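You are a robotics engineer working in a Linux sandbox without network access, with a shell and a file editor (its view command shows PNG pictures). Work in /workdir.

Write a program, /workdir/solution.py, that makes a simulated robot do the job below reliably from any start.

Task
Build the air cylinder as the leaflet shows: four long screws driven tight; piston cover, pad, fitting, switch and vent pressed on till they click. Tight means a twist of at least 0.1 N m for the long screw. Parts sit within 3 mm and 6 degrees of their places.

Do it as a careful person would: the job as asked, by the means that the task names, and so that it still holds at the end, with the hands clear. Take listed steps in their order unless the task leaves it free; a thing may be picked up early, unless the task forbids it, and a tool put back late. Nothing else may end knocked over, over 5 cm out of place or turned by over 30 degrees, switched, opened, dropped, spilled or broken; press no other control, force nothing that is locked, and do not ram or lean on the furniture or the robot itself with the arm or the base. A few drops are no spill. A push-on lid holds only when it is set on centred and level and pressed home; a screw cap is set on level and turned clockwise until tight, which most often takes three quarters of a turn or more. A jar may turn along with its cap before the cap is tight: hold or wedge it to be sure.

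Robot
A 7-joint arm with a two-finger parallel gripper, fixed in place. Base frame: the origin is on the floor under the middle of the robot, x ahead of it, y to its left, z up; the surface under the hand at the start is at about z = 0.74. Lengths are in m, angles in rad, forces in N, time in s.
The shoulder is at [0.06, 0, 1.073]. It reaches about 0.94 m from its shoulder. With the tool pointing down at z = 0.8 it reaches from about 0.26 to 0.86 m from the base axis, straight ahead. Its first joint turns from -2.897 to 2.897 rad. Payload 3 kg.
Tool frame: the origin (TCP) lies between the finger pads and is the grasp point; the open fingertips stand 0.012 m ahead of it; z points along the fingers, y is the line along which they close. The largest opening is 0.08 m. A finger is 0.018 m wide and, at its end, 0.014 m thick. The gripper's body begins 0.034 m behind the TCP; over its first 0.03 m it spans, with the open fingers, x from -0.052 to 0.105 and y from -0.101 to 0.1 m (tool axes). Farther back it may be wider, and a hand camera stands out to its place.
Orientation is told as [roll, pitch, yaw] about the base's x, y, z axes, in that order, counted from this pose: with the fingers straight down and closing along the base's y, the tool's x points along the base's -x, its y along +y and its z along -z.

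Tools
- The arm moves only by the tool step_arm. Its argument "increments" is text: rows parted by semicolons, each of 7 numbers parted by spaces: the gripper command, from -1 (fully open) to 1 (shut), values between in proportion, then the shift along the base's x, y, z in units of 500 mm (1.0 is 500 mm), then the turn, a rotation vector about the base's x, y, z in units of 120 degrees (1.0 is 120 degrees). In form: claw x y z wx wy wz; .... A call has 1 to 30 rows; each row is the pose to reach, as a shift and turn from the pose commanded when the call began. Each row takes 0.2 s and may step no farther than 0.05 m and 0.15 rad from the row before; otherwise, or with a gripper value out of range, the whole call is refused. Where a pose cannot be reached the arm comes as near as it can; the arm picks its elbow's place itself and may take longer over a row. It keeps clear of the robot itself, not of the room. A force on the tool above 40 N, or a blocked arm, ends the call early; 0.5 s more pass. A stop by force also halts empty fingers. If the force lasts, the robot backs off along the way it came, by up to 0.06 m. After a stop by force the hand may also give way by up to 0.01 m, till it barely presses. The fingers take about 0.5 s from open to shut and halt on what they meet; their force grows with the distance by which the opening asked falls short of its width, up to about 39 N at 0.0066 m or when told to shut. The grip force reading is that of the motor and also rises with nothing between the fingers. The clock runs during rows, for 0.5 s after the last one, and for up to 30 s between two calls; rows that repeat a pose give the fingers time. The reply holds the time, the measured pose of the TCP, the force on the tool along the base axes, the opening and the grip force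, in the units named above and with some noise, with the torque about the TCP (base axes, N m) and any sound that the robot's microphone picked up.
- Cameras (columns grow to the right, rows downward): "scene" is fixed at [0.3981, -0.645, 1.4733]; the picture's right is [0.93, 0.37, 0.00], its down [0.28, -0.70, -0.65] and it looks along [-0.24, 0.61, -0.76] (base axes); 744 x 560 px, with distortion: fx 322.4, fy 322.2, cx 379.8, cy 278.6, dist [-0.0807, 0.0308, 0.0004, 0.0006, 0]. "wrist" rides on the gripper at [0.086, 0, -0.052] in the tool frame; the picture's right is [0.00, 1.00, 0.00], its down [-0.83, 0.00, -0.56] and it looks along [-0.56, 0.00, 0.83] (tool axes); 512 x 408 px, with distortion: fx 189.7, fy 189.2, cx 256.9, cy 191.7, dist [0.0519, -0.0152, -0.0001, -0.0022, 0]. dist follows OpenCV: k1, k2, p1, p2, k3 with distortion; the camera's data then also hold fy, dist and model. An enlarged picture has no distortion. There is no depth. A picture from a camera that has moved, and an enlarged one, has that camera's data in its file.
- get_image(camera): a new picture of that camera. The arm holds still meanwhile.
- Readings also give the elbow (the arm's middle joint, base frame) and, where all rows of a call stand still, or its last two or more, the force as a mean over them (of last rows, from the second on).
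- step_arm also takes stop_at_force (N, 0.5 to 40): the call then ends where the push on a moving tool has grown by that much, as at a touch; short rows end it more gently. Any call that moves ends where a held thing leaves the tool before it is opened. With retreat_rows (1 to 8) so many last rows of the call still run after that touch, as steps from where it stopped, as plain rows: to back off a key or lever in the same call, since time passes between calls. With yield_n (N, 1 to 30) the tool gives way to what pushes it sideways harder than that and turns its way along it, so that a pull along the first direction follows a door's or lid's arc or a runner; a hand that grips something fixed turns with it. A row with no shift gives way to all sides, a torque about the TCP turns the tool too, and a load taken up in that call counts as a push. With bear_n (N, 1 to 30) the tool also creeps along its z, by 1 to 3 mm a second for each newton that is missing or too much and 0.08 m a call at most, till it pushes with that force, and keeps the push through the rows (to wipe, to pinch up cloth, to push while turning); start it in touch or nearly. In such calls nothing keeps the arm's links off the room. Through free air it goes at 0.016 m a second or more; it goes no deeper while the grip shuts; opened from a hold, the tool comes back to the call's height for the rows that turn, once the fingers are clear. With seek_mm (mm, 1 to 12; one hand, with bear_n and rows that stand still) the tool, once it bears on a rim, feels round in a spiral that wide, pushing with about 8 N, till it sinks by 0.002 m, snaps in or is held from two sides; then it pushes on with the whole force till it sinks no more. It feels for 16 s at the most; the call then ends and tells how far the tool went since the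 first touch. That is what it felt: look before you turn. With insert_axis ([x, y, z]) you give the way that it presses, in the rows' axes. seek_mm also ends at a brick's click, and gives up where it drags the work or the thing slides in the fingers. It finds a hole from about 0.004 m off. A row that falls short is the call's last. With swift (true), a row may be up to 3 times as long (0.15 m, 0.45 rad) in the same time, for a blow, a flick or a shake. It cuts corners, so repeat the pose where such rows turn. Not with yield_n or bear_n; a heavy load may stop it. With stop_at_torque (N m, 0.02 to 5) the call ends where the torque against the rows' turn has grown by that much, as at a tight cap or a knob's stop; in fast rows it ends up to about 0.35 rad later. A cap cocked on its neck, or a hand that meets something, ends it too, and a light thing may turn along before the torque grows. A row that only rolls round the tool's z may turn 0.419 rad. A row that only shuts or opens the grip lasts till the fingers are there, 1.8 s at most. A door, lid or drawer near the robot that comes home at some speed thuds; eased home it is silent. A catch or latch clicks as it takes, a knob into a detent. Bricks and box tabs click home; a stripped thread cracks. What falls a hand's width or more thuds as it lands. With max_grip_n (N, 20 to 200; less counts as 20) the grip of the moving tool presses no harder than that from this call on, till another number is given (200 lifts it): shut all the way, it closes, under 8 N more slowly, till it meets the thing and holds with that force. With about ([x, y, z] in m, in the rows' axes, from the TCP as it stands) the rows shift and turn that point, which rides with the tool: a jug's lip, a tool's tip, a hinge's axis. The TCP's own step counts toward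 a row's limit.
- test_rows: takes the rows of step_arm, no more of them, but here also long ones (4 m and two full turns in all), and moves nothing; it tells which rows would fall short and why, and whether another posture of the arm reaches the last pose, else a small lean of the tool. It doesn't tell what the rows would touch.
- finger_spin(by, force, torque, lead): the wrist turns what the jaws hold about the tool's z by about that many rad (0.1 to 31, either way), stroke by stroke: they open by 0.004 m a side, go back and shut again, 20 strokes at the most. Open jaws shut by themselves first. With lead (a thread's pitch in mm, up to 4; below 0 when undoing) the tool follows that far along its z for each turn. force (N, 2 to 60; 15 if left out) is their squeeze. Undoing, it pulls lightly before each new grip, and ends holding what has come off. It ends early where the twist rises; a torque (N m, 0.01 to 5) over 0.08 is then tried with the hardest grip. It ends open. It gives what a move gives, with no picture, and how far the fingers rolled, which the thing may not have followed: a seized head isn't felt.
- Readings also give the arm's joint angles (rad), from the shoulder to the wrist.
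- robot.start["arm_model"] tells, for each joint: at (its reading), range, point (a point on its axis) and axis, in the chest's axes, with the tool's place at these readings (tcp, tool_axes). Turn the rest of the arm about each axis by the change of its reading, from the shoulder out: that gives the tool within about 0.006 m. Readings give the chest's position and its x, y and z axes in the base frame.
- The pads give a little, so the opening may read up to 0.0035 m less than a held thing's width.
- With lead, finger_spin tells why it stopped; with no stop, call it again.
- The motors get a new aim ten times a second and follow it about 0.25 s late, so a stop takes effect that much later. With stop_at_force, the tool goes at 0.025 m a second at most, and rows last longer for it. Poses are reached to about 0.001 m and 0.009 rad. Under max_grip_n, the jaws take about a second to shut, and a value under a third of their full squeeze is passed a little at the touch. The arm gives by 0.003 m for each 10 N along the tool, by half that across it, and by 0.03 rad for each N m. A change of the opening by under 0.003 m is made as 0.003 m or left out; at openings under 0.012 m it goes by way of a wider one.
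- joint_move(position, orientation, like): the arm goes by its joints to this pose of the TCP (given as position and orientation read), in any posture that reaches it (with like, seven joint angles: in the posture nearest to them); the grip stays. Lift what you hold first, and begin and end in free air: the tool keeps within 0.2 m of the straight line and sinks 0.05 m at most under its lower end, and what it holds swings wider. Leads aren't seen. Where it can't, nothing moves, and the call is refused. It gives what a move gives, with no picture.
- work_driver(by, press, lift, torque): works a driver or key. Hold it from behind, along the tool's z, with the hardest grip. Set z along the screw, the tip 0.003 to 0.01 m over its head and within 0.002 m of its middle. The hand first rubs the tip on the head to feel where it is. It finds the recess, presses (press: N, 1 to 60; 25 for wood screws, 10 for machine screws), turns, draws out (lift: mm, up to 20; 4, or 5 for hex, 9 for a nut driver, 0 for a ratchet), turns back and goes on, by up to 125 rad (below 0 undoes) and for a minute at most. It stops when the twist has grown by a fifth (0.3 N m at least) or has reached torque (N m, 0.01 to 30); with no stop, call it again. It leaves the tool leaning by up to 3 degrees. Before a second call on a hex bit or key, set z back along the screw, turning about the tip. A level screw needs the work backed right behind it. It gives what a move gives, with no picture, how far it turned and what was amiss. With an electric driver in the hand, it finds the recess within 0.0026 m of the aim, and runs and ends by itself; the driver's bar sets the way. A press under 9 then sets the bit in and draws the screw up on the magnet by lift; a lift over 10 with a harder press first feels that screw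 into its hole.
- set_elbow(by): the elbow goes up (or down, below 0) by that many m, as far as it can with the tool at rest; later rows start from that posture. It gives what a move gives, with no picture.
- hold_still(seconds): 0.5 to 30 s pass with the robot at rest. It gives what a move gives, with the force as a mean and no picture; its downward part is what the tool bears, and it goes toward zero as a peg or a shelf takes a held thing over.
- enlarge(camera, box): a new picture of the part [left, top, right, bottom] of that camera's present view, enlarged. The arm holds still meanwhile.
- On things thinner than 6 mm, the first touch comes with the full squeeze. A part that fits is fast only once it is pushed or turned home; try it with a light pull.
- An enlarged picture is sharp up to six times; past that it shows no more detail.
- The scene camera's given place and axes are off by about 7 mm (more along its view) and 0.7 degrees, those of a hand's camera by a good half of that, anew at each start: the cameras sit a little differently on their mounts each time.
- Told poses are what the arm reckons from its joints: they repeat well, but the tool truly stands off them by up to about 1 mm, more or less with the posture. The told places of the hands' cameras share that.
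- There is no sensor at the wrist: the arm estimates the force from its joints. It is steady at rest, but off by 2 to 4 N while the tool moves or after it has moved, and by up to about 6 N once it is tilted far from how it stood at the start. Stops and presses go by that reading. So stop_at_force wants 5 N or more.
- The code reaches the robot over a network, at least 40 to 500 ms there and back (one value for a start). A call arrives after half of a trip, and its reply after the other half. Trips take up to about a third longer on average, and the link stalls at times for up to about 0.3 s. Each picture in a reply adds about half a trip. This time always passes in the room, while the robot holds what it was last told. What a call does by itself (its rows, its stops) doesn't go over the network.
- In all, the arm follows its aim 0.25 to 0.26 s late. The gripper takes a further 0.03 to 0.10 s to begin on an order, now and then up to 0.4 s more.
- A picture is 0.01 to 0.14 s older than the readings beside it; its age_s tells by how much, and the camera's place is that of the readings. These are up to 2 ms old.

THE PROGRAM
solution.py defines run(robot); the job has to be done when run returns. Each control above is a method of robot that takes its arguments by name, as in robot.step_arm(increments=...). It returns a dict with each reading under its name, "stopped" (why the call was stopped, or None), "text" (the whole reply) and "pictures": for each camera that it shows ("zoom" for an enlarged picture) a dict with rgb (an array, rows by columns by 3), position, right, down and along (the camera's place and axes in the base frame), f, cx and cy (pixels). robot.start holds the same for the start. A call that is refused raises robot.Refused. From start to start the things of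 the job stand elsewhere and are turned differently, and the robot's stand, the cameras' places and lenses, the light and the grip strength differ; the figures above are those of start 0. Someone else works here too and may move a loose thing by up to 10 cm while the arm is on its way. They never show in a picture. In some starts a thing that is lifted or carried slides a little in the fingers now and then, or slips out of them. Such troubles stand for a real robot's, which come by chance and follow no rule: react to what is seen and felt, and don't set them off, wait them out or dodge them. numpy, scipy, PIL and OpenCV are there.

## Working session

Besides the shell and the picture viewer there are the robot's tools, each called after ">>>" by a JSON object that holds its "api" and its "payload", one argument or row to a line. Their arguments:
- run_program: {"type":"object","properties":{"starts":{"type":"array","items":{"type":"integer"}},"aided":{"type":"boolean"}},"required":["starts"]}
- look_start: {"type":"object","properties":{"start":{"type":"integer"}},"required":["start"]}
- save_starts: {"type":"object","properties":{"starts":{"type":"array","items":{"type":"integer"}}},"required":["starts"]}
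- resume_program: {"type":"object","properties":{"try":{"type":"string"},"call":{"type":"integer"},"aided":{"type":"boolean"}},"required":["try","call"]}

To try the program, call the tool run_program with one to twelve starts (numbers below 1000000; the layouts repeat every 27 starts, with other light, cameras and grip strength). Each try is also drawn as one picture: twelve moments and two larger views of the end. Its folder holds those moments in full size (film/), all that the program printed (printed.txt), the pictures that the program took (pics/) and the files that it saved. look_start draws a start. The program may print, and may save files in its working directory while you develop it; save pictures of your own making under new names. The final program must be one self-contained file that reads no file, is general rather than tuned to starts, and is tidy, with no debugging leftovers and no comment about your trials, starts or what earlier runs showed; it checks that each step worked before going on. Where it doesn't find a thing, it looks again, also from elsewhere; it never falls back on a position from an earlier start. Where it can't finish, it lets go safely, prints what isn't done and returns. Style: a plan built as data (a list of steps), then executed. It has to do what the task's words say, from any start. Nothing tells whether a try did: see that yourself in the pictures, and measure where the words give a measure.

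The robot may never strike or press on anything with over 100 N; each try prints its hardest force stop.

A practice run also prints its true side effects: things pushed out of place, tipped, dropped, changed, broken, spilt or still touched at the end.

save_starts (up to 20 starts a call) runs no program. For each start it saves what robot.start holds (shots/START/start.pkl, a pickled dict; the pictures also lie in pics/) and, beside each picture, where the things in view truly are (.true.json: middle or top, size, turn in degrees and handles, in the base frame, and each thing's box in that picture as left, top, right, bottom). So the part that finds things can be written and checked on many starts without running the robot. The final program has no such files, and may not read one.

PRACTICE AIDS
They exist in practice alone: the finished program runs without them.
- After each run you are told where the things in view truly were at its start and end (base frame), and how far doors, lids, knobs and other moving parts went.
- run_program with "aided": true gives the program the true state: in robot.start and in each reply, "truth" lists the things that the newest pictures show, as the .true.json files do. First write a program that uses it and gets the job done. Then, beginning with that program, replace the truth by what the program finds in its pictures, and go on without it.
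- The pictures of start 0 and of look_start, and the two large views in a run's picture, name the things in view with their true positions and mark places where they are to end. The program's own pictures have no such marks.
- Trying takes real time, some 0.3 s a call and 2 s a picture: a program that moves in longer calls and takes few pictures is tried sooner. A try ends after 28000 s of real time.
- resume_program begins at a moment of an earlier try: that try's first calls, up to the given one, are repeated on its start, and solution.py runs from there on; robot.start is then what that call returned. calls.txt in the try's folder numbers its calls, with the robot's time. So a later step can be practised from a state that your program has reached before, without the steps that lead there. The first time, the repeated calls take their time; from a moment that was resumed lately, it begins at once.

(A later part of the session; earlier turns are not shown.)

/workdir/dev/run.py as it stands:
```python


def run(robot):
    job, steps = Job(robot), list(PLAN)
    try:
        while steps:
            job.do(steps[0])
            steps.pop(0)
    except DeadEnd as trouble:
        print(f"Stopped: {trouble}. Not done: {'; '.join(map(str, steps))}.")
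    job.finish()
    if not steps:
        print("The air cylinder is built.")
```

View /workdir/runs/034_start157/film.png

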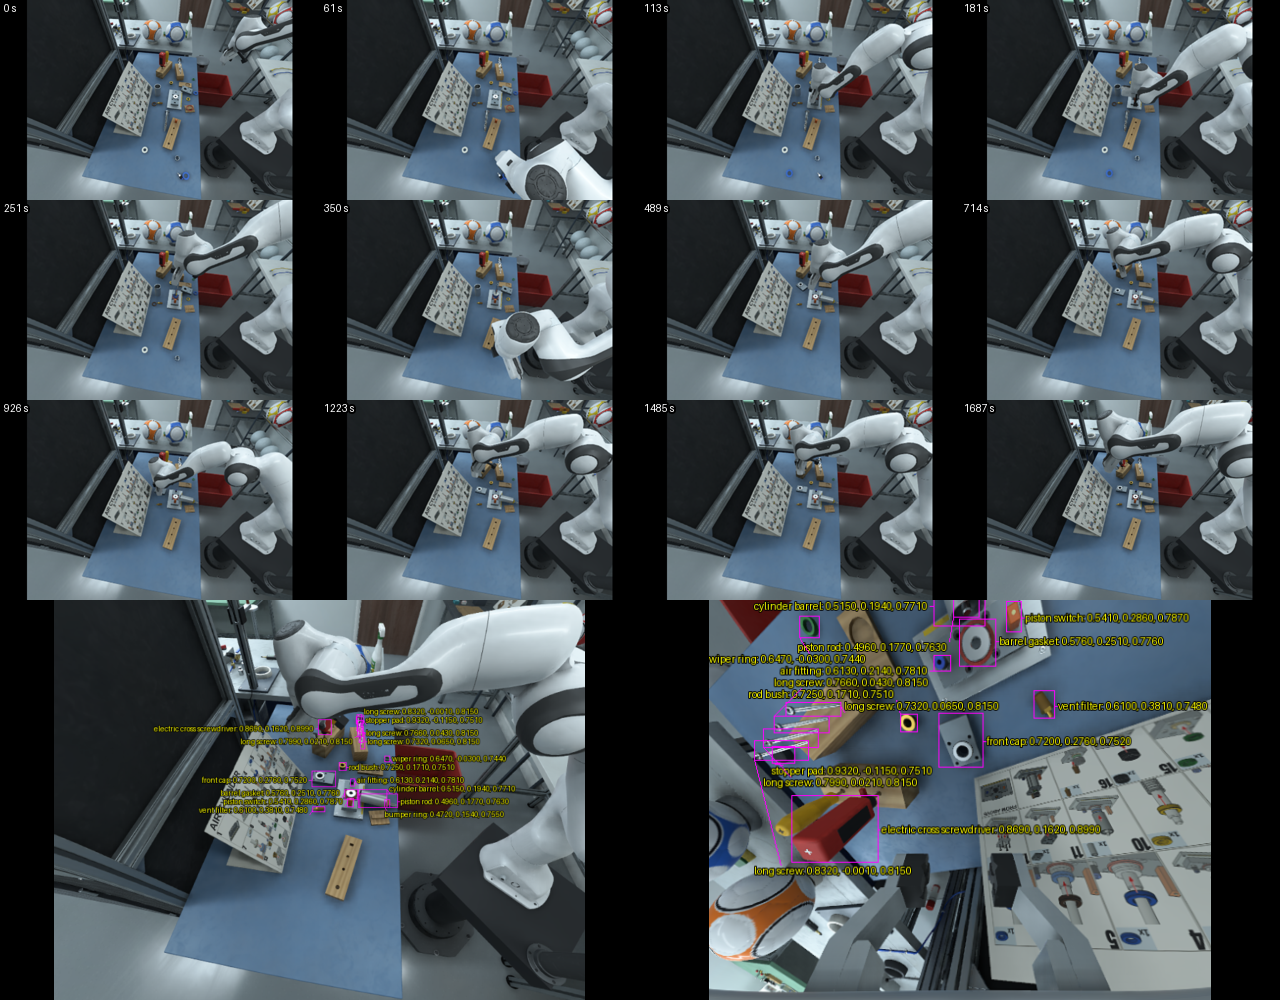

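```bash
cd /workdir; wc -l dev/src/*.py dev/run.py; cat dev/final.sh; cat dev/mk.sh; ls runs | tail -20
```

```text
   130 dev/src/10_basics.py
   195 dev/src/20_shapes.py
   207 dev/src/30_models.py
   227 dev/src/40_sight.py
   265 dev/src/45_finding.py
   221 dev/src/50_arm.py
   143 dev/src/60_room.py
   195 dev/src/70_survey.py
   204 dev/src/80_grasp.py
   153 dev/src/85_untangle.py
   280 dev/src/90_skills.py
   318 dev/src/95_plan.py
    13 dev/run.py
  2551 total
#!/bin/sh
cd /workdir; cat dev/src/*.py dev/run.py | grep -v '^ *NOTE(' > solution.py; python3 -c "import ast;ast.parse(open('solution.py').read())"; grep -c NOTE solution.py; wc solution.py
#!/bin/sh
# usage: dev/mk.sh '{"resume":..., "until":..}'
cd /workdir; echo "${1:-{\}}" > dev/cfg.json; cat dev/src/*.py dev/h.py > solution.py; python3 -c "import ast;ast.parse(open('solution.py').read())"; cat dev/cfg.json
033_start147
033_start149
033_start150
033_start151
033_start153
033_start154
033_start156
033_start157
034_start139
034_start149
034_start153
034_start157
034_start163
034_start168
034_start170
034_start173
034_start175
034_start185
034_start186
034_start187
```

```bash
cd /workdir; cat dev/src/90_skills.py
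```

```text
# ---------------------------------------------------------------- handling the parts

# The spread of a held thing's pose along and about the tool's axes.
STEADY = [1.2 * MM, 0.6 * MM, 1.2 * MM, 0.01, 0.02, 0.01]
TURNED = [1.5 * MM, 0.6 * MM, 1.5 * MM, 0.01, 0.07, 0.01]
SLID = [6 * MM, 0.6 * MM, 6 * MM, 0.02, 0.12, 0.02]
SLID_STRAIGHT = [2 * MM, 0.6 * MM, 6 * MM, 0.01, 0.01, 0.01]
# What may have become of a hold since it was last seen: how much speaks against that, how far the thing has tipped
# about the line of the fingers, and the spread from there. A screw tips along the line of sight, where it doesn't show.
CHANGES = [(0.02, 0.0, STEADY), (0.04, 0.0, TURNED), (0.07, 0.0, SLID), (0.09, 0.2, SLID), (0.09, -0.2, SLID)]
SCREW_CHANGES = [(0.02, 0.0, STEADY), (0.07, 0.0, SLID_STRAIGHT)]
# How many mm beside the aim a part is set on one try after another: across and along the line of the fingers.
DITHER = [(0, 0), (0, 0), (2.2, 0), (-2.2, 0), (0, 1.5), (0, -1.5), (4.5, 0), (-4.5, 0)]


def measure_hold(load, grasp, view, work):
    """A held thing as a view shows it, still as it was gripped or else changed: (share of edges borne out, thing)."""
    between, fits = view.tool @ pose(UP * 3 * MM), []
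    changes = [(load.pose, *change) for change in (SCREW_CHANGES if load.kind is SCREW else CHANGES)]
    for hold, doubt, tip, spread in [(grasp.hold, 0.0, 0.0, STEADY), *changes]:
        start = Thing(load.kind, nudged(view.tool @ hold, np.r_[0, 0, 0, tip * between[:3, 1]], between[:3, 3]))
        held, support = measure(start, [view], [*spread, grasp.grip.squash], work, between)
        fits.append((support - doubt, held))
    NOTE("  holds", fits=[fit[0] for fit in fits])
    return max(fits, key=itemgetter(0))


class Hand:
    """Takes things, carries them and sets them down, by what the camera shows and the arm feels."""

    def __init__(self, surveyor, planner):
        self.surveyor, self.planner = surveyor, planner
        self.pilot, self.camera = surveyor.pilot, surveyor.camera
        self.arm, self.things = self.pilot.arm, surveyor.things
        self.taken = None           # the transfer by which the load was taken

    def look(self, points, margin):
        view = self.camera.look(points, margin)
        self.arm.tool = view.tool
        return view

    def lower(self, goal, speed=0.025, force=8):
        """Goes to a pose unless it meets something. Returns by how much it stays above it."""
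        self.arm.move(goal, speed=speed, stop_at_force=force)
        return self.arm.tool[2, 3] - goal[2, 3]

    def sink(self, goal):
        """Lowers the load; a rim that it meets may steer it aside. Returns by how much it stays above the goal."""
        short, before = self.lower(goal), 1.0
        while 1.5 * MM < short < before - 0.7 * MM:
            short, before = self.lower(shifted(self.arm.tool, -UP * short), 0.015, 12), short
        return short

    def withdraw(self, least=0.06):
        """Rises till the fingers are above what stands near them."""
        tool = self.arm.tool
        top = around(obstacles(self.things), tool[:3, 3], 0.03)[:, 2].max(initial=0)
        goals = [shifted(tool, UP * 0.02), shifted(tool, UP * max(least, top + 0.035 - tool[2, 3]))]
        if not self.arm.move(*goals, speed=[0.05, 0.15]):
            self.arm.move(goals[-1], speed=0.05)

    def updated(self, way, planned):
        """The pose planned for taking or dragging a thing, now that it has been seen anew. It has to be clear still."""
        thing, pick = way.thing, way.pick
        change = np.r_[thing.centre - planned.centre, UP * wrap(thing.yaw - planned.yaw)]
        tool = nudged(pick.tool, change, planned.centre)
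        if (thing not in self.things or length(change[:3]) > 10 * MM or abs(change[5]) > 10 * DEG
                or abs(thing.pose[2, 2] - planned.pose[2, 2]) > 0.1
                or lift_needed(tool, pick.opening, obstacles(self.things, thing), 0.0) > 3 * MM):
            raise Trouble(f"things about the {thing.kind.name} are not where they were")
        return tool

    def approach(self, way):
        """Comes to just above a thing, with a look at its surroundings and a close one at itself.
        Returns the pose to go down to."""
        thing, pick, pilot, surveyor = way.thing, way.pick, self.pilot, self.surveyor
        planned = copy(thing)
        tall = [other.skin for other in surveyor.loose(*LOOSE)
                if other.centre[2] > BENCH_Z + 15 * MM and other.distance(thing.centre) < 0.2]
        self.arm.aim_fingers(pick.opening)
        pilot.travel(pilot.raised(shifted(pick.tool, UP * HEADROOM), Pilot.CRUISE), pick.joints)
        above = self.look(np.vstack([thing.skin, *tall]), 0.08)
        surveyor.review(above)
        pilot.travel(shifted(self.updated(way, planned), UP * 0.04), pick.joints)
        surveyor.pinpoint(thing, above, self.look(thing.skin, 10 * MM))
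        tool = self.updated(way, planned)
        clear = np.clip(thing.skin[:, 2].max() + 18 * MM - tool[2, 3], 10 * MM, 0.04)
        pilot.travel(shifted(tool, UP * clear), pick.joints)
        return tool

    def take(self, transfer):
        thing, grip, arm, pilot = transfer.thing, transfer.grasp.grip, self.arm, self.pilot
        short = self.lower(self.approach(transfer))
        if short < 2.5 * MM:
            arm.fingers(grip.closed * MM)
        NOTE("grip", thing.kind.name, short=short / MM, opening=arm.opening / MM, width=transfer.grasp.grip.width)
        self.things.remove(thing)
        self.taken, pilot.grip = replace(transfer, pick=replace(transfer.pick, tool=arm.tool)), grip
        if not (pilot.holds() and -5 < arm.opening / MM - grip.width < 3):
            arm.fingers(transfer.pick.opening)
            self.withdraw()
            raise Lost(thing.kind)
        pilot.load = Thing(thing.kind, transfer.grasp.hold)
        lifted = shifted(arm.tool, UP * 0.03)
        pilot.require(arm.move(lifted, pilot.raised(lifted, Pilot.CRUISE), speed=[0.06, 0.2]))

    def drag(self, drag):
        """Slides a thing along the bench, and looks where it has come to lie."""
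        thing, arm = drag.thing, self.arm
        tool = self.approach(drag)
        push = arm.force[2] + 6
        self.lower(shifted(tool, -UP * 5 * MM), force=6)
        for _ in range(4):
            if arm.force[2] < push:
                arm.move(shifted(arm.tool, -UP * MM), speed=0.015)
        start = arm.tool
        NOTE("bearing", force=arm.force)
        arm.move(*[start @ step for step in drag.path], speed=0.035, stop_at_force=20)
        thing.pose = at_height(arm.tool, start[2, 3]) @ inverse(start) @ thing.pose
        NOTE("dragged", thing.kind.name, height=(start[2, 3] - tool[2, 3]) / MM, push=push, force=arm.force, went=(arm.tool[:3, 3] - start[:3, 3]) / MM)
        self.withdraw()
        self.look_after(thing, 6 * MM)

    def look_after(self, thing, doubt):
        """Looks where a thing has come to rest."""
        self.surveyor.confirm([thing], [self.look(thing.skin, 10 * doubt)], resting_spread(thing.kind, doubt))

    def let_go(self, opening, thing):
        """Opens the fingers and rises. Returns the thing, which is taken to be at its pose."""
        self.arm.fingers(opening)
        self.pilot.load = None
        self.things.append(thing)
        self.withdraw()
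        return thing

    def lay_down(self, stance):
        """Sets the load down by feel, and looks where it has come to lie."""
        tool = shifted(stance.tool, -UP * stance.fall)
        self.pilot.travel(shifted(tool, UP * (0.025 + self.rack_depth())), stance.joints)
        self.sink(tool)
        self.pilot.require_load()
        laid = Thing(self.pilot.load.kind, tool @ self.taken.grasp.hold)
        self.look_after(self.let_go(stance.opening, laid), 4 * MM)

    def rack_depth(self):
        """How far the load reached down into the furniture that it was taken from."""
        thing = self.taken.thing
        racks = [other.skin[:, 2].max() for other in self.things
                 if other.kind in FURNITURE and other.distance(thing.skin).min() < -3 * MM]
        return max(racks, default=BENCH_Z) - BENCH_Z

    def work_shift(self, view, work, screen):
        """How far a view shows the work from where it is known to be, which is the arm's own error there."""
        return fit_edges([Sighting(view, thing.kind.shape, lambda x, t=thing.pose: shifted(t, x),
                                   in_line([screen] + [other for other in work if other is not thing], thing, view))
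                          for thing in work], [MM, MM, MM])[0] if work else np.zeros(3)

    def aim(self, goal, work):
        """Measures the load in the fingers and the work under it, in one picture. Returns the pose
        of the tool that brings the load to its goal."""
        self.pilot.require_load()
        load, grasp = self.pilot.load, self.taken.grasp
        view = self.look(np.vstack([self.pilot.load_skin(self.arm.tool), Thing(load.kind, goal).skin]), 15 * MM)
        support, held = measure_hold(load, grasp, view, work)
        shift = self.work_shift(view, work, held)
        NOTE("aim", support=support, moved=(apply(inverse(view.tool), held.centre) - apply(grasp.hold, load.kind.shape.centre)) / MM, turned=angle_between((view.tool @ grasp.hold)[:3, 2], held.pose[:3, 2]) / DEG, shift=shift / MM, view=view, things=[held] + [Thing(t.kind, shifted(t.pose, shift)) for t in work])
        if support < 0.16:
            raise Trouble(f"the {load.kind.name} is not to be made out in the fingers")
        load.pose = inverse(view.tool) @ held.pose
        rot = goal[:3, :3] if load.kind.folds else turn_between(held.pose[:3, 2], goal[:3, 2]) @ held.pose[:3, :3]
        return pose(goal[:3, 3] + shift, rot) @ inverse(load.pose)

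    def bring(self, seat, place=None):
        """Carries the load to just above the mouth of a seat. Returns the stance for letting go, as aimed."""
        for _ in range(3):
            kind, hold = self.pilot.load.kind, self.pilot.load.pose
            place = place or self.planner.place(self.pilot.grip, hold, seat, obstacles(self.things))
            if not place:
                raise Trouble(f"the {kind.name} cannot be set down as it is held")
            seated = shifted(place.tool, -UP * place.fall)
            goal = Thing(kind, seated @ hold)
            bottom, girth = goal.skin[:, 2].min(), np.linalg.norm((goal.skin - goal.pose[:3, 3])[:, :2], axis=1).max()
            top = around(obstacles(seat.work), goal.pose[:3, 3], girth + 2 * MM)[:, 2].max(initial=seat.mouth)
            high, low = top + 25 * MM - bottom, max(seat.mouth + 8 * MM - bottom, place.fall)
            self.pilot.travel(shifted(seated, UP * high), place.joints)
            tool = self.aim(goal.pose, seat.work)
            if length(tool[:3, 3] - seated[:3, 3]) < 8 * MM and angle_between(tool[:3, 2], seated[:3, 2]) < 5 * DEG:
                way_down = shifted(tool, UP * (high - 12 * MM)), shifted(tool, UP * low)
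                self.pilot.require(self.arm.move(*way_down, speed=0.05))
                return replace(place, tool=shifted(self.aim(goal.pose, seat.work), UP * place.fall))
            place = None
        raise Trouble(f"the {kind.name} does not stay put in the fingers")

    def line_up(self, tool):
        """Moves level till the tool is straight above a pose."""
        apart = inverse(tool) @ at_height(self.arm.tool, tool[2, 3])
        if length(apart[:3, 3]) > 0.3 * MM or length(rotvec_of(apart[:3, :3])) > 0.3 * DEG:
            self.arm.move(at_height(tool, max(self.arm.tool[2, 3] - 3 * MM, tool[2, 3])), speed=0.02)

    def set_down(self, seat, place=None):
        """Sets the load in a seat, far enough for it to be guided the rest of the way. Returns the thing."""
        for across, along in np.array(DITHER) * MM:
            aimed = self.bring(seat, place)
            line = unit(flat(aimed.tool[:3, 1]))
            tool = shifted(aimed.tool, across * np.cross(line, UP) + along * line)
            self.line_up(tool)
            start = self.arm.tool
            short = self.sink(tool)
            NOTE("lowered", short=short / MM, fall=aimed.fall / MM, force=self.arm.force)
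            allowed = np.clip(seat.most_fall - aimed.fall, 1.5 * MM, 4 * MM if seat.firm else None)
            if seat.firm and short > min(allowed, 2.5 * MM) and self.pilot.holds():
                self.arm.bear_down(8, seek_mm=4)
                short = self.arm.tool[2, 3] - tool[2, 3]
                NOTE("felt", short=short / MM, aside=(self.arm.tool[:3, 3] - tool[:3, 3]) @ turn(UP * (heading(tool[:3, 1]) - np.pi / 2)) / MM, force=self.arm.force)
            self.pilot.require_load()
            if short < allowed:
                return self.let_go(aimed.opening, Thing(self.pilot.load.kind, seat.poses[0]))
            self.arm.move(at_height(self.arm.tool, start[2, 3]), speed=0.05)
            place = None
        raise Trouble(f"the {self.pilot.load.kind.name} does not go in")

    def locate(self, thing, work, reach):
        """Looks for a thing at its pose and up to a height above it. Returns it as seen, or None."""
        view = self.look(np.vstack([thing.skin, thing.skin + UP * reach]), 20 * MM)
        shift, best, most = self.work_shift(view, work, thing), None, 0.15
        for lift in np.arange(0, reach + MM, 4 * MM):
            score, seen = verified(Thing(thing.kind, shifted(thing.pose, shift + UP * lift)), [view],
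                                   [0.7 * MM, 0.7 * MM, 1.5 * MM, 0.03, 0.03, 0.03], work)
            score *= 1.25 if lift == 0 else 1
            if score > most:
                best, most = Thing(thing.kind, shifted(seen.pose, -shift)), score
        NOTE("locate", thing.kind.name, score=most, off=((best or thing).centre - thing.centre) / MM, lean=angle_between((best or thing).pose[:3, 2], UP) / DEG, yaw=wrap((best or thing).yaw - thing.yaw) / DEG, shift=shift / MM, view=view, things=[Thing(thing.kind, shifted((best or thing).pose, shift))])
        return best

    def touch(self, stance, above):
        """Lowers the fingertips on a thing that may stand some way above its seat, and pushes it lightly.
        Returns how far above its seat they find it."""
        seated = shifted(stance.tool, -UP * stance.fall)
        self.arm.aim_fingers(stance.opening)
        self.pilot.travel(shifted(seated, UP * (above + 8 * MM)), stance.joints)
        self.lower(stance.tool if stance.fall else shifted(seated, -UP * 9 * MM), force=12)
        NOTE("touch", height=(self.arm.tool[2, 3] - seated[2, 3]) / MM, fall=stance.fall / MM, force=self.arm.force)
        return self.arm.tool[2, 3] - seated[2, 3]

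    def press(self, force):
        """Pushes down, a little harder each time, till there is a click. Returns whether there was one."""
        for _ in range(10):
            if "snap" in self.arm.sounds or self.arm.force[2] > force:
                break
            if not self.arm.move(shifted(self.arm.tool, -UP * 3 * MM), speed=0.015):
                break
            NOTE("pressing", z=(self.arm.tool[2, 3] - BENCH_Z) / MM, force=self.arm.force)
        return "snap" in self.arm.sounds

    def drive(self):
        """Feels for the recess under the driver's tip and bears on it, which runs the driver till
        its clutch clicks. Returns where the tip was then, or None if there was no click."""
        arm, slack = self.arm, self.arm.twist
        arm.sounds = ""
        arm.bear_down(16, seek_mm=4)
        for _ in range(4):
            if "click" not in arm.sounds:
                arm.bear_down(18)
        tip = apply(arm.tool @ self.pilot.load.pose, UP * BIT_TIP * MM)
        self.draw_out(tip, slack)
        return tip if "click" in arm.sounds else None

    def draw_out(self, tip, slack):
        """Lifts the bit out of the recess, after giving way to the twist that would wedge it there."""
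        arm = self.arm
        for _ in range(6):
            twist = arm.twist - slack
            NOTE("draw out", twist=twist, force=arm.force, z=arm.tool[2, 3] / MM)
            if abs(twist) > 0.15:
                arm.move(nudged(arm.tool, np.r_[np.zeros(5), np.clip(0.07 * twist, -0.05, 0.05)], tip))
            elif arm.move(shifted(arm.tool, UP * 12 * MM), speed=0.02, stop_at_force=25):
                break
        self.pilot.require(arm.move(shifted(arm.tool, UP * 0.025), speed=0.04))
```

```bash
cd /workdir; cat dev/src/95_plan.py dev/run.py
```

```text
# ---------------------------------------------------------------- the steps

class Survey:
    def __str__(self):
        return "find the fixture, the parts and the driver"

    def run(self, job):
        job.surveyor.survey()


class ClearWays:
    def __str__(self):
        return "move aside the parts that would be hard to get at"

    def run(self, job):
        """Goes through the plan in thought, and makes room where a part could not be taken in its turn."""
        used, added = [], []
        for step in PLAN:
            if isinstance(step, Put):
                seat = step.seat(job)
                transfer = job.clear_way(step.kind, seat, used, added)
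                used += [transfer.thing] if transfer else job.parts(step.kind, seat, used)[:1]
                added.append(Thing(step.kind, seat.poses[0]))


def is_seated(seen, thing):
    return bool(seen) and length(seen.centre - thing.centre) < 3 * MM and angle_between(seen.pose[:3, 2], UP) < 4 * DEG


@dataclass
class Put:
    """Sets a part in its seat. Lengths are in mm, in the fixture's frame."""
    kind: Kind
    height: float               # of the seat
    mouth: float                # the height of the rim or pin that guides the part
    most_fall: float            # how far it may slide down by itself
    astride: float = 0          # the opening at which the fingertips bear on its top
    at: tuple = (0, 0)
    firm: bool = False          # the mouth bears being felt for

    def __str__(self):
        return f"put the {self.kind.name} in its place"

    def seat(self, job):
        seated = job.frame() @ pose(np.r_[self.at, self.height] * MM)
        return Seat([seated @ likeness for likeness in self.kind.likenesses()], self.most_fall * MM,
                    job.frame()[2, 3] + self.mouth * MM, tuple(job.surveyor.built), self.firm)

    def run(self, job):
        if not job.unchecked:
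            job.surveyor.built.append(self.put(job, self.seat(job)))
            job.unchecked = True
        trouble = self.check(job, *job.surveyor.built[::-1])
        job.unchecked = False
        if trouble:
            job.surveyor.built.pop()
            raise trouble

    def put(self, job, seat):
        job.find(self.kind)
        transfer = (job.clear_way(self.kind, seat)
                    or job.planner.best_transfer(job.parts(self.kind, seat), seat, job.things, CLEARANCES))
        if not transfer:
            for part in job.parts(self.kind, seat)[:1]:
                job.surveyor.revisit(part)
            raise Trouble(f"the hand cannot get at the {self.kind.name}")
        NOTE("plan", self.kind.name, cost=(transfer.pick.cost, transfer.place.cost), fall=transfer.place.fall / MM, tilt=[np.arctan2(T[2, 0], -T[2, 2]) / DEG for T in (transfer.pick.tool, transfer.place.tool)])
        job.arm.sounds = ""
        job.hand.take(transfer)
        try:
            return job.hand.set_down(seat, transfer.place)
        except Lost:
            if length(flat(job.arm.tool[:3, 3] - seat.poses[0][:3, 3])) > 0.05:
                raise
            return job.hand.let_go(transfer.place.opening, Thing(self.kind, seat.poses[0]))

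    def check(self, job, thing, *work):
        """Sees or feels whether the part has gone all the way down, and pushes on one that hangs.
        Returns what is amiss with it, if anything."""
        hand, reach = job.hand, (self.mouth + 15 - self.height) * MM
        seen = hand.locate(thing, work, 12 * MM)
        if not is_seated(seen, thing):
            hanging = hand.locate(thing, work, reach) or thing
            slack = max(0.0, hanging.centre[2] - thing.centre[2] - 10 * MM)
            stance = job.clear_top(thing, self.astride * MM, slack)
            height = hand.touch(stance, reach)
            hand.withdraw()
            if abs(height) < 3 * MM and not stance.fall:
                return None
            seen = height > 0 and hand.locate(thing, work, reach)
        if is_seated(seen, thing):
            thing.pose = nudged(thing.pose, np.r_[np.zeros(5), wrap(seen.yaw - thing.yaw)])
            return None
        if seen:
            thing.pose = seen.pose
            return Trouble(f"the {thing.kind.name} is stuck above its seat")
        job.things.remove(thing)
        return Lost(thing.kind)


@dataclass
class Press:
    """Presses the part that was put last."""
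    kind: Kind
    astride: float = 0

    def __str__(self):
        return f"press the {self.kind.name} on till it clicks"

    def run(self, job):
        job.hand.touch(job.clear_top(job.surveyor.built[-1], self.astride * MM), 3 * MM)
        clicked = job.hand.press(35)
        job.hand.withdraw()
        if not clicked:
            raise Trouble(f"the {self.kind.name} did not click")


@dataclass
class Drive:
    """Drives a long screw, with the electric driver."""
    at: tuple

    def __str__(self):
        return "drive a long screw tight"

    def run(self, job):
        standing, driven = (job.frame() @ pose(np.r_[self.at, height] * MM) for height in (SCREW_SET, SCREW_DRIVEN))
        screw = min((thing for thing in job.surveyor.built if thing.kind is SCREW),
                    key=lambda thing: length(thing.pose[:3, 3] - standing[:3, 3]))
        head = screw.skin[:, 2].max()
        over = at_height(standing, head + (4 - BIT_TIP) * MM)
        seat = Seat([over @ spin for spin in spins_of(12)], 0.0, head, tuple(job.surveyor.built))
        job.hold(DRIVER, seat)
        tool = job.hand.bring(seat).tool
        job.hand.line_up(tool)
        job.hand.lower(tool)
        tip = job.hand.drive()
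        NOTE("driven", tip=None if tip is None else apply(inverse(driven), tip) / MM)
        job.pilot.require_load()
        if tip is None or tip[2] > Thing(SCREW, driven).skin[:, 2].max() - MM:
            raise Trouble("the screw is not driven home")
        screw.pose = driven


class ReturnDriver:
    def __str__(self):
        return "put the electric driver back in its rack"

    def run(self, job):
        rack = next(thing for thing in job.things if thing.kind is DRIVER_RACK)
        seat = Seat([job.driver_home], 0.03, rack.skin[:, 2].max())
        job.hold(DRIVER, seat)
        driver = job.hand.set_down(seat)
        job.hand.look_after(driver, 2 * MM)
        if driver not in job.things or length(driver.pose[:3, 3] - job.driver_home[:3, 3]) > 10 * MM:
            raise Trouble("the driver is not in its rack")


BLOCK_TOP, BOSS_TOP, PISTON_TOP, BARREL_TOP, CAP_TOP, ROD_SHOULDER, ROD_TIP = 34, 44, 74, 137.4, 155.6, 178, 191.3
SCREW_SET, SCREW_DRIVEN = 32.5, 26.5

PLAN = [
    Survey(),
    ClearWays(),
    Put(GASKET, 34, BOSS_TOP, most_fall=8, astride=42),
    Put(FITTING, 24.3, BLOCK_TOP, most_fall=8, at=PORT, firm=True),
    Press(FITTING),
    Put(SWITCH, 20.7, BLOCK_TOP, most_fall=10, at=POCKET, firm=True),
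    Press(SWITCH),
    Put(ROD, 35.8, BOSS_TOP, most_fall=4),
    Put(SEAL, 49, ROD_SHOULDER, most_fall=125, astride=25),
    Put(MAGNET, 57, ROD_SHOULDER, most_fall=117, astride=25),
    Put(SEAL, 65, ROD_SHOULDER, most_fall=109, astride=25),
    Put(COVER, 74, ROD_SHOULDER, most_fall=100, astride=21),
    Press(COVER, astride=21),
    Put(SPRING, 82, ROD_SHOULDER, most_fall=90, astride=21),
    Put(BUMPER, 122.5, ROD_SHOULDER, most_fall=52, astride=21),
    Put(BARREL, 37.4, PISTON_TOP, most_fall=28, astride=34),
    Put(CAP, 137.6, BARREL_TOP, most_fall=4, astride=34),
    *[Put(SCREW, SCREW_SET, CAP_TOP, most_fall=30, at=at) for at in BOLTS],
    *[Drive(at) for at in BOLTS],
    ReturnDriver(),
    Put(BUSH, 139.6, ROD_SHOULDER, most_fall=13, astride=21),
    Put(WIPER, 160.8, ROD_SHOULDER, most_fall=14, astride=21),
    Put(PAD, 178.3, ROD_TIP, most_fall=9, firm=True),
    Press(PAD),
    Put(VENT, 144.6, CAP_TOP, most_fall=8, at=VENT_HOLE, firm=True),
    Press(VENT),
]


# ---------------------------------------------------------------- the job

class Job:
    VEERS = np.array([0, 0, 50, -50, 0, 100, -100, 25, -25, 0]) * DEG      # the side from which each try comes

    def __init__(self, robot):
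        self.arm, self.things = Arm(robot), []
        self.pilot = Pilot(self.arm, self.things)
        self.surveyor = Surveyor(self.pilot, Camera(self.arm))
        self.planner = Planner(self.arm.chain, self.things)
        self.untangler = Untangler(self.surveyor, self.planner)
        self.hand = Hand(self.surveyor, self.planner)
        self.driver_home = None
        self.unchecked = False      # the part that was put last has yet to be checked

    def frame(self):
        """The fixture's frame; once the front cap is on, turned as that is."""
        built = self.surveyor.built
        host = next((thing for thing in built if thing.kind is CAP), built[0])
        return pose(built[0].pose[:3, 3], host.pose[:3, :3])

    def parts(self, kind, seat, used=()):
        """The parts to choose from for a seat: one that is stuck there, or else all of the kind."""
        parts = [thing for thing in self.surveyor.loose(kind) if thing not in used]
        return [thing for thing in parts if length(flat(thing.centre - seat.poses[0][:3, 3])) < 15 * MM] or parts

    def shift(self, way):
        """Moves a thing out of the way."""
        NOTE(type(way).__name__, way.thing.kind.name, cost=way.pick.cost, opening=way.pick.opening / MM, tilt=np.arctan2(way.pick.tool[2, 0], -way.pick.tool[2, 2]) / DEG)
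        if isinstance(way, Drag):
            self.hand.drag(way)
        else:
            self.hand.take(way)
            self.hand.lay_down(way.place)

    def find(self, kind):
        """Makes sure that a loose thing of a kind is known. If none is to be seen, looks under the
        front cap, and then for one that has fallen over or lies on top of something."""
        surveyor = self.surveyor
        if not surveyor.loose(kind) and surveyor.search_bench([kind]):
            for cap in surveyor.loose(CAP):
                spot, way = cap.centre, self.untangler.way_out(cap, self.things)
                if way:
                    self.shift(way)
                    surveyor.search_near([kind], spot)
        if not surveyor.loose(kind):
            surveyor.fallen.add(kind)
            if surveyor.search_bench([kind]):
                raise DeadEnd(f"the {kind.name} is not to be seen")

    def clear_way(self, kind, seat, used=(), added=()):
        """Moves things aside till a part of a kind can be brought to a seat with room to spare, in a scene
        that lacks the used things and has the added ones. Returns the transfer for that, or None."""
        for moves_left in (4, 3, 2, 1, 0):
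            scene = [thing for thing in self.things if thing not in used] + list(added)
            parts = self.parts(kind, seat, used)
            transfer = self.planner.best_transfer(parts, seat, scene)
            remedies = (self.untangler.remedy(part, seat, scene) for part in parts)
            remedy = moves_left and not transfer and next(filter(None, remedies), None)
            if not remedy:
                NOTE("rehearsed", kind.name, cost=(transfer.pick.cost, transfer.place.cost) if transfer else "NONE")
                break
            NOTE("making room for", kind.name)
            self.shift(remedy)
        return transfer

    def clear_top(self, thing, opening, slack=0.0):
        """Moves parts aside till the fingertips can get at a thing's top. Returns the stance for that."""
        for moves_left in (3, 2, 1, 0):
            stance = self.planner.pushing(thing, opening, self.things, slack)
            if stance:
                return stance
            remedy = moves_left and self.untangler.push_remedy(thing, opening, slack)
            if not remedy:
                break
            self.shift(remedy)
        raise Trouble(f"the fingers cannot get at the top of the {thing.kind.name}")

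    def hold(self, kind, seat):
        """Takes a tool for use at a seat, unless it is in the hand."""
        if not self.pilot.load:
            self.find(kind)
            transfer = self.planner.best_transfer(self.surveyor.loose(kind), seat, self.things, CLEARANCES)
            if not transfer:
                raise Trouble(f"the hand cannot get at the {kind.name}")
            self.hand.take(transfer)
            if self.driver_home is None:
                self.driver_home = levelled(transfer.thing)

    def recover(self, trouble):
        """Searches for a thing that has gone astray, or puts a held part back where it was taken."""
        if isinstance(trouble, Lost):
            self.arm.aim_fingers(WIDE_OPEN)
            self.surveyor.fallen.add(trouble.kind)
            self.surveyor.search_near([trouble.kind], self.arm.tool[:3, 3])
        elif self.pilot.load:
            self.arm.fingers(self.pilot.grip.closed * MM)
            self.pilot.require_load()
            if self.pilot.load.kind is not DRIVER:
                self.hand.lay_down(self.hand.taken.pick)

    def do(self, step):
        """Carries out a step, and tries again from another side where it goes wrong."""
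        last_trouble = None
        for veer in self.VEERS:
            self.planner.veer = veer
            try:
                self.recover(last_trouble)
                return step.run(self)
            except (Trouble, self.arm.robot.Refused) as trouble:
                print(f"While trying to {step}: {trouble}.")
                NOTE("TROUBLE", trouble)
                last_trouble = trouble
        raise DeadEnd(f"could not {step}")

    def finish(self):
        """Leaves the hand empty and well above the bench."""
        if self.pilot.load:
            with suppress(Trouble):
                self.hand.lay_down(self.hand.taken.pick)
        if self.pilot.load:
            self.hand.lower(at_height(self.arm.tool, BENCH_Z))
            self.arm.fingers(WIDE_OPEN)
            self.pilot.load = None
        self.arm.move(self.pilot.raised(self.arm.tool, 0.28), speed=0.1)


def run(robot):
    job, steps = Job(robot), list(PLAN)
    try:
        while steps:
            job.do(steps[0])
            steps.pop(0)
    except DeadEnd as trouble:
        print(f"Stopped: {trouble}. Not done: {'; '.join(map(str, steps))}.")
    job.finish()
    if not steps:
        print("The air cylinder is built.")
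```

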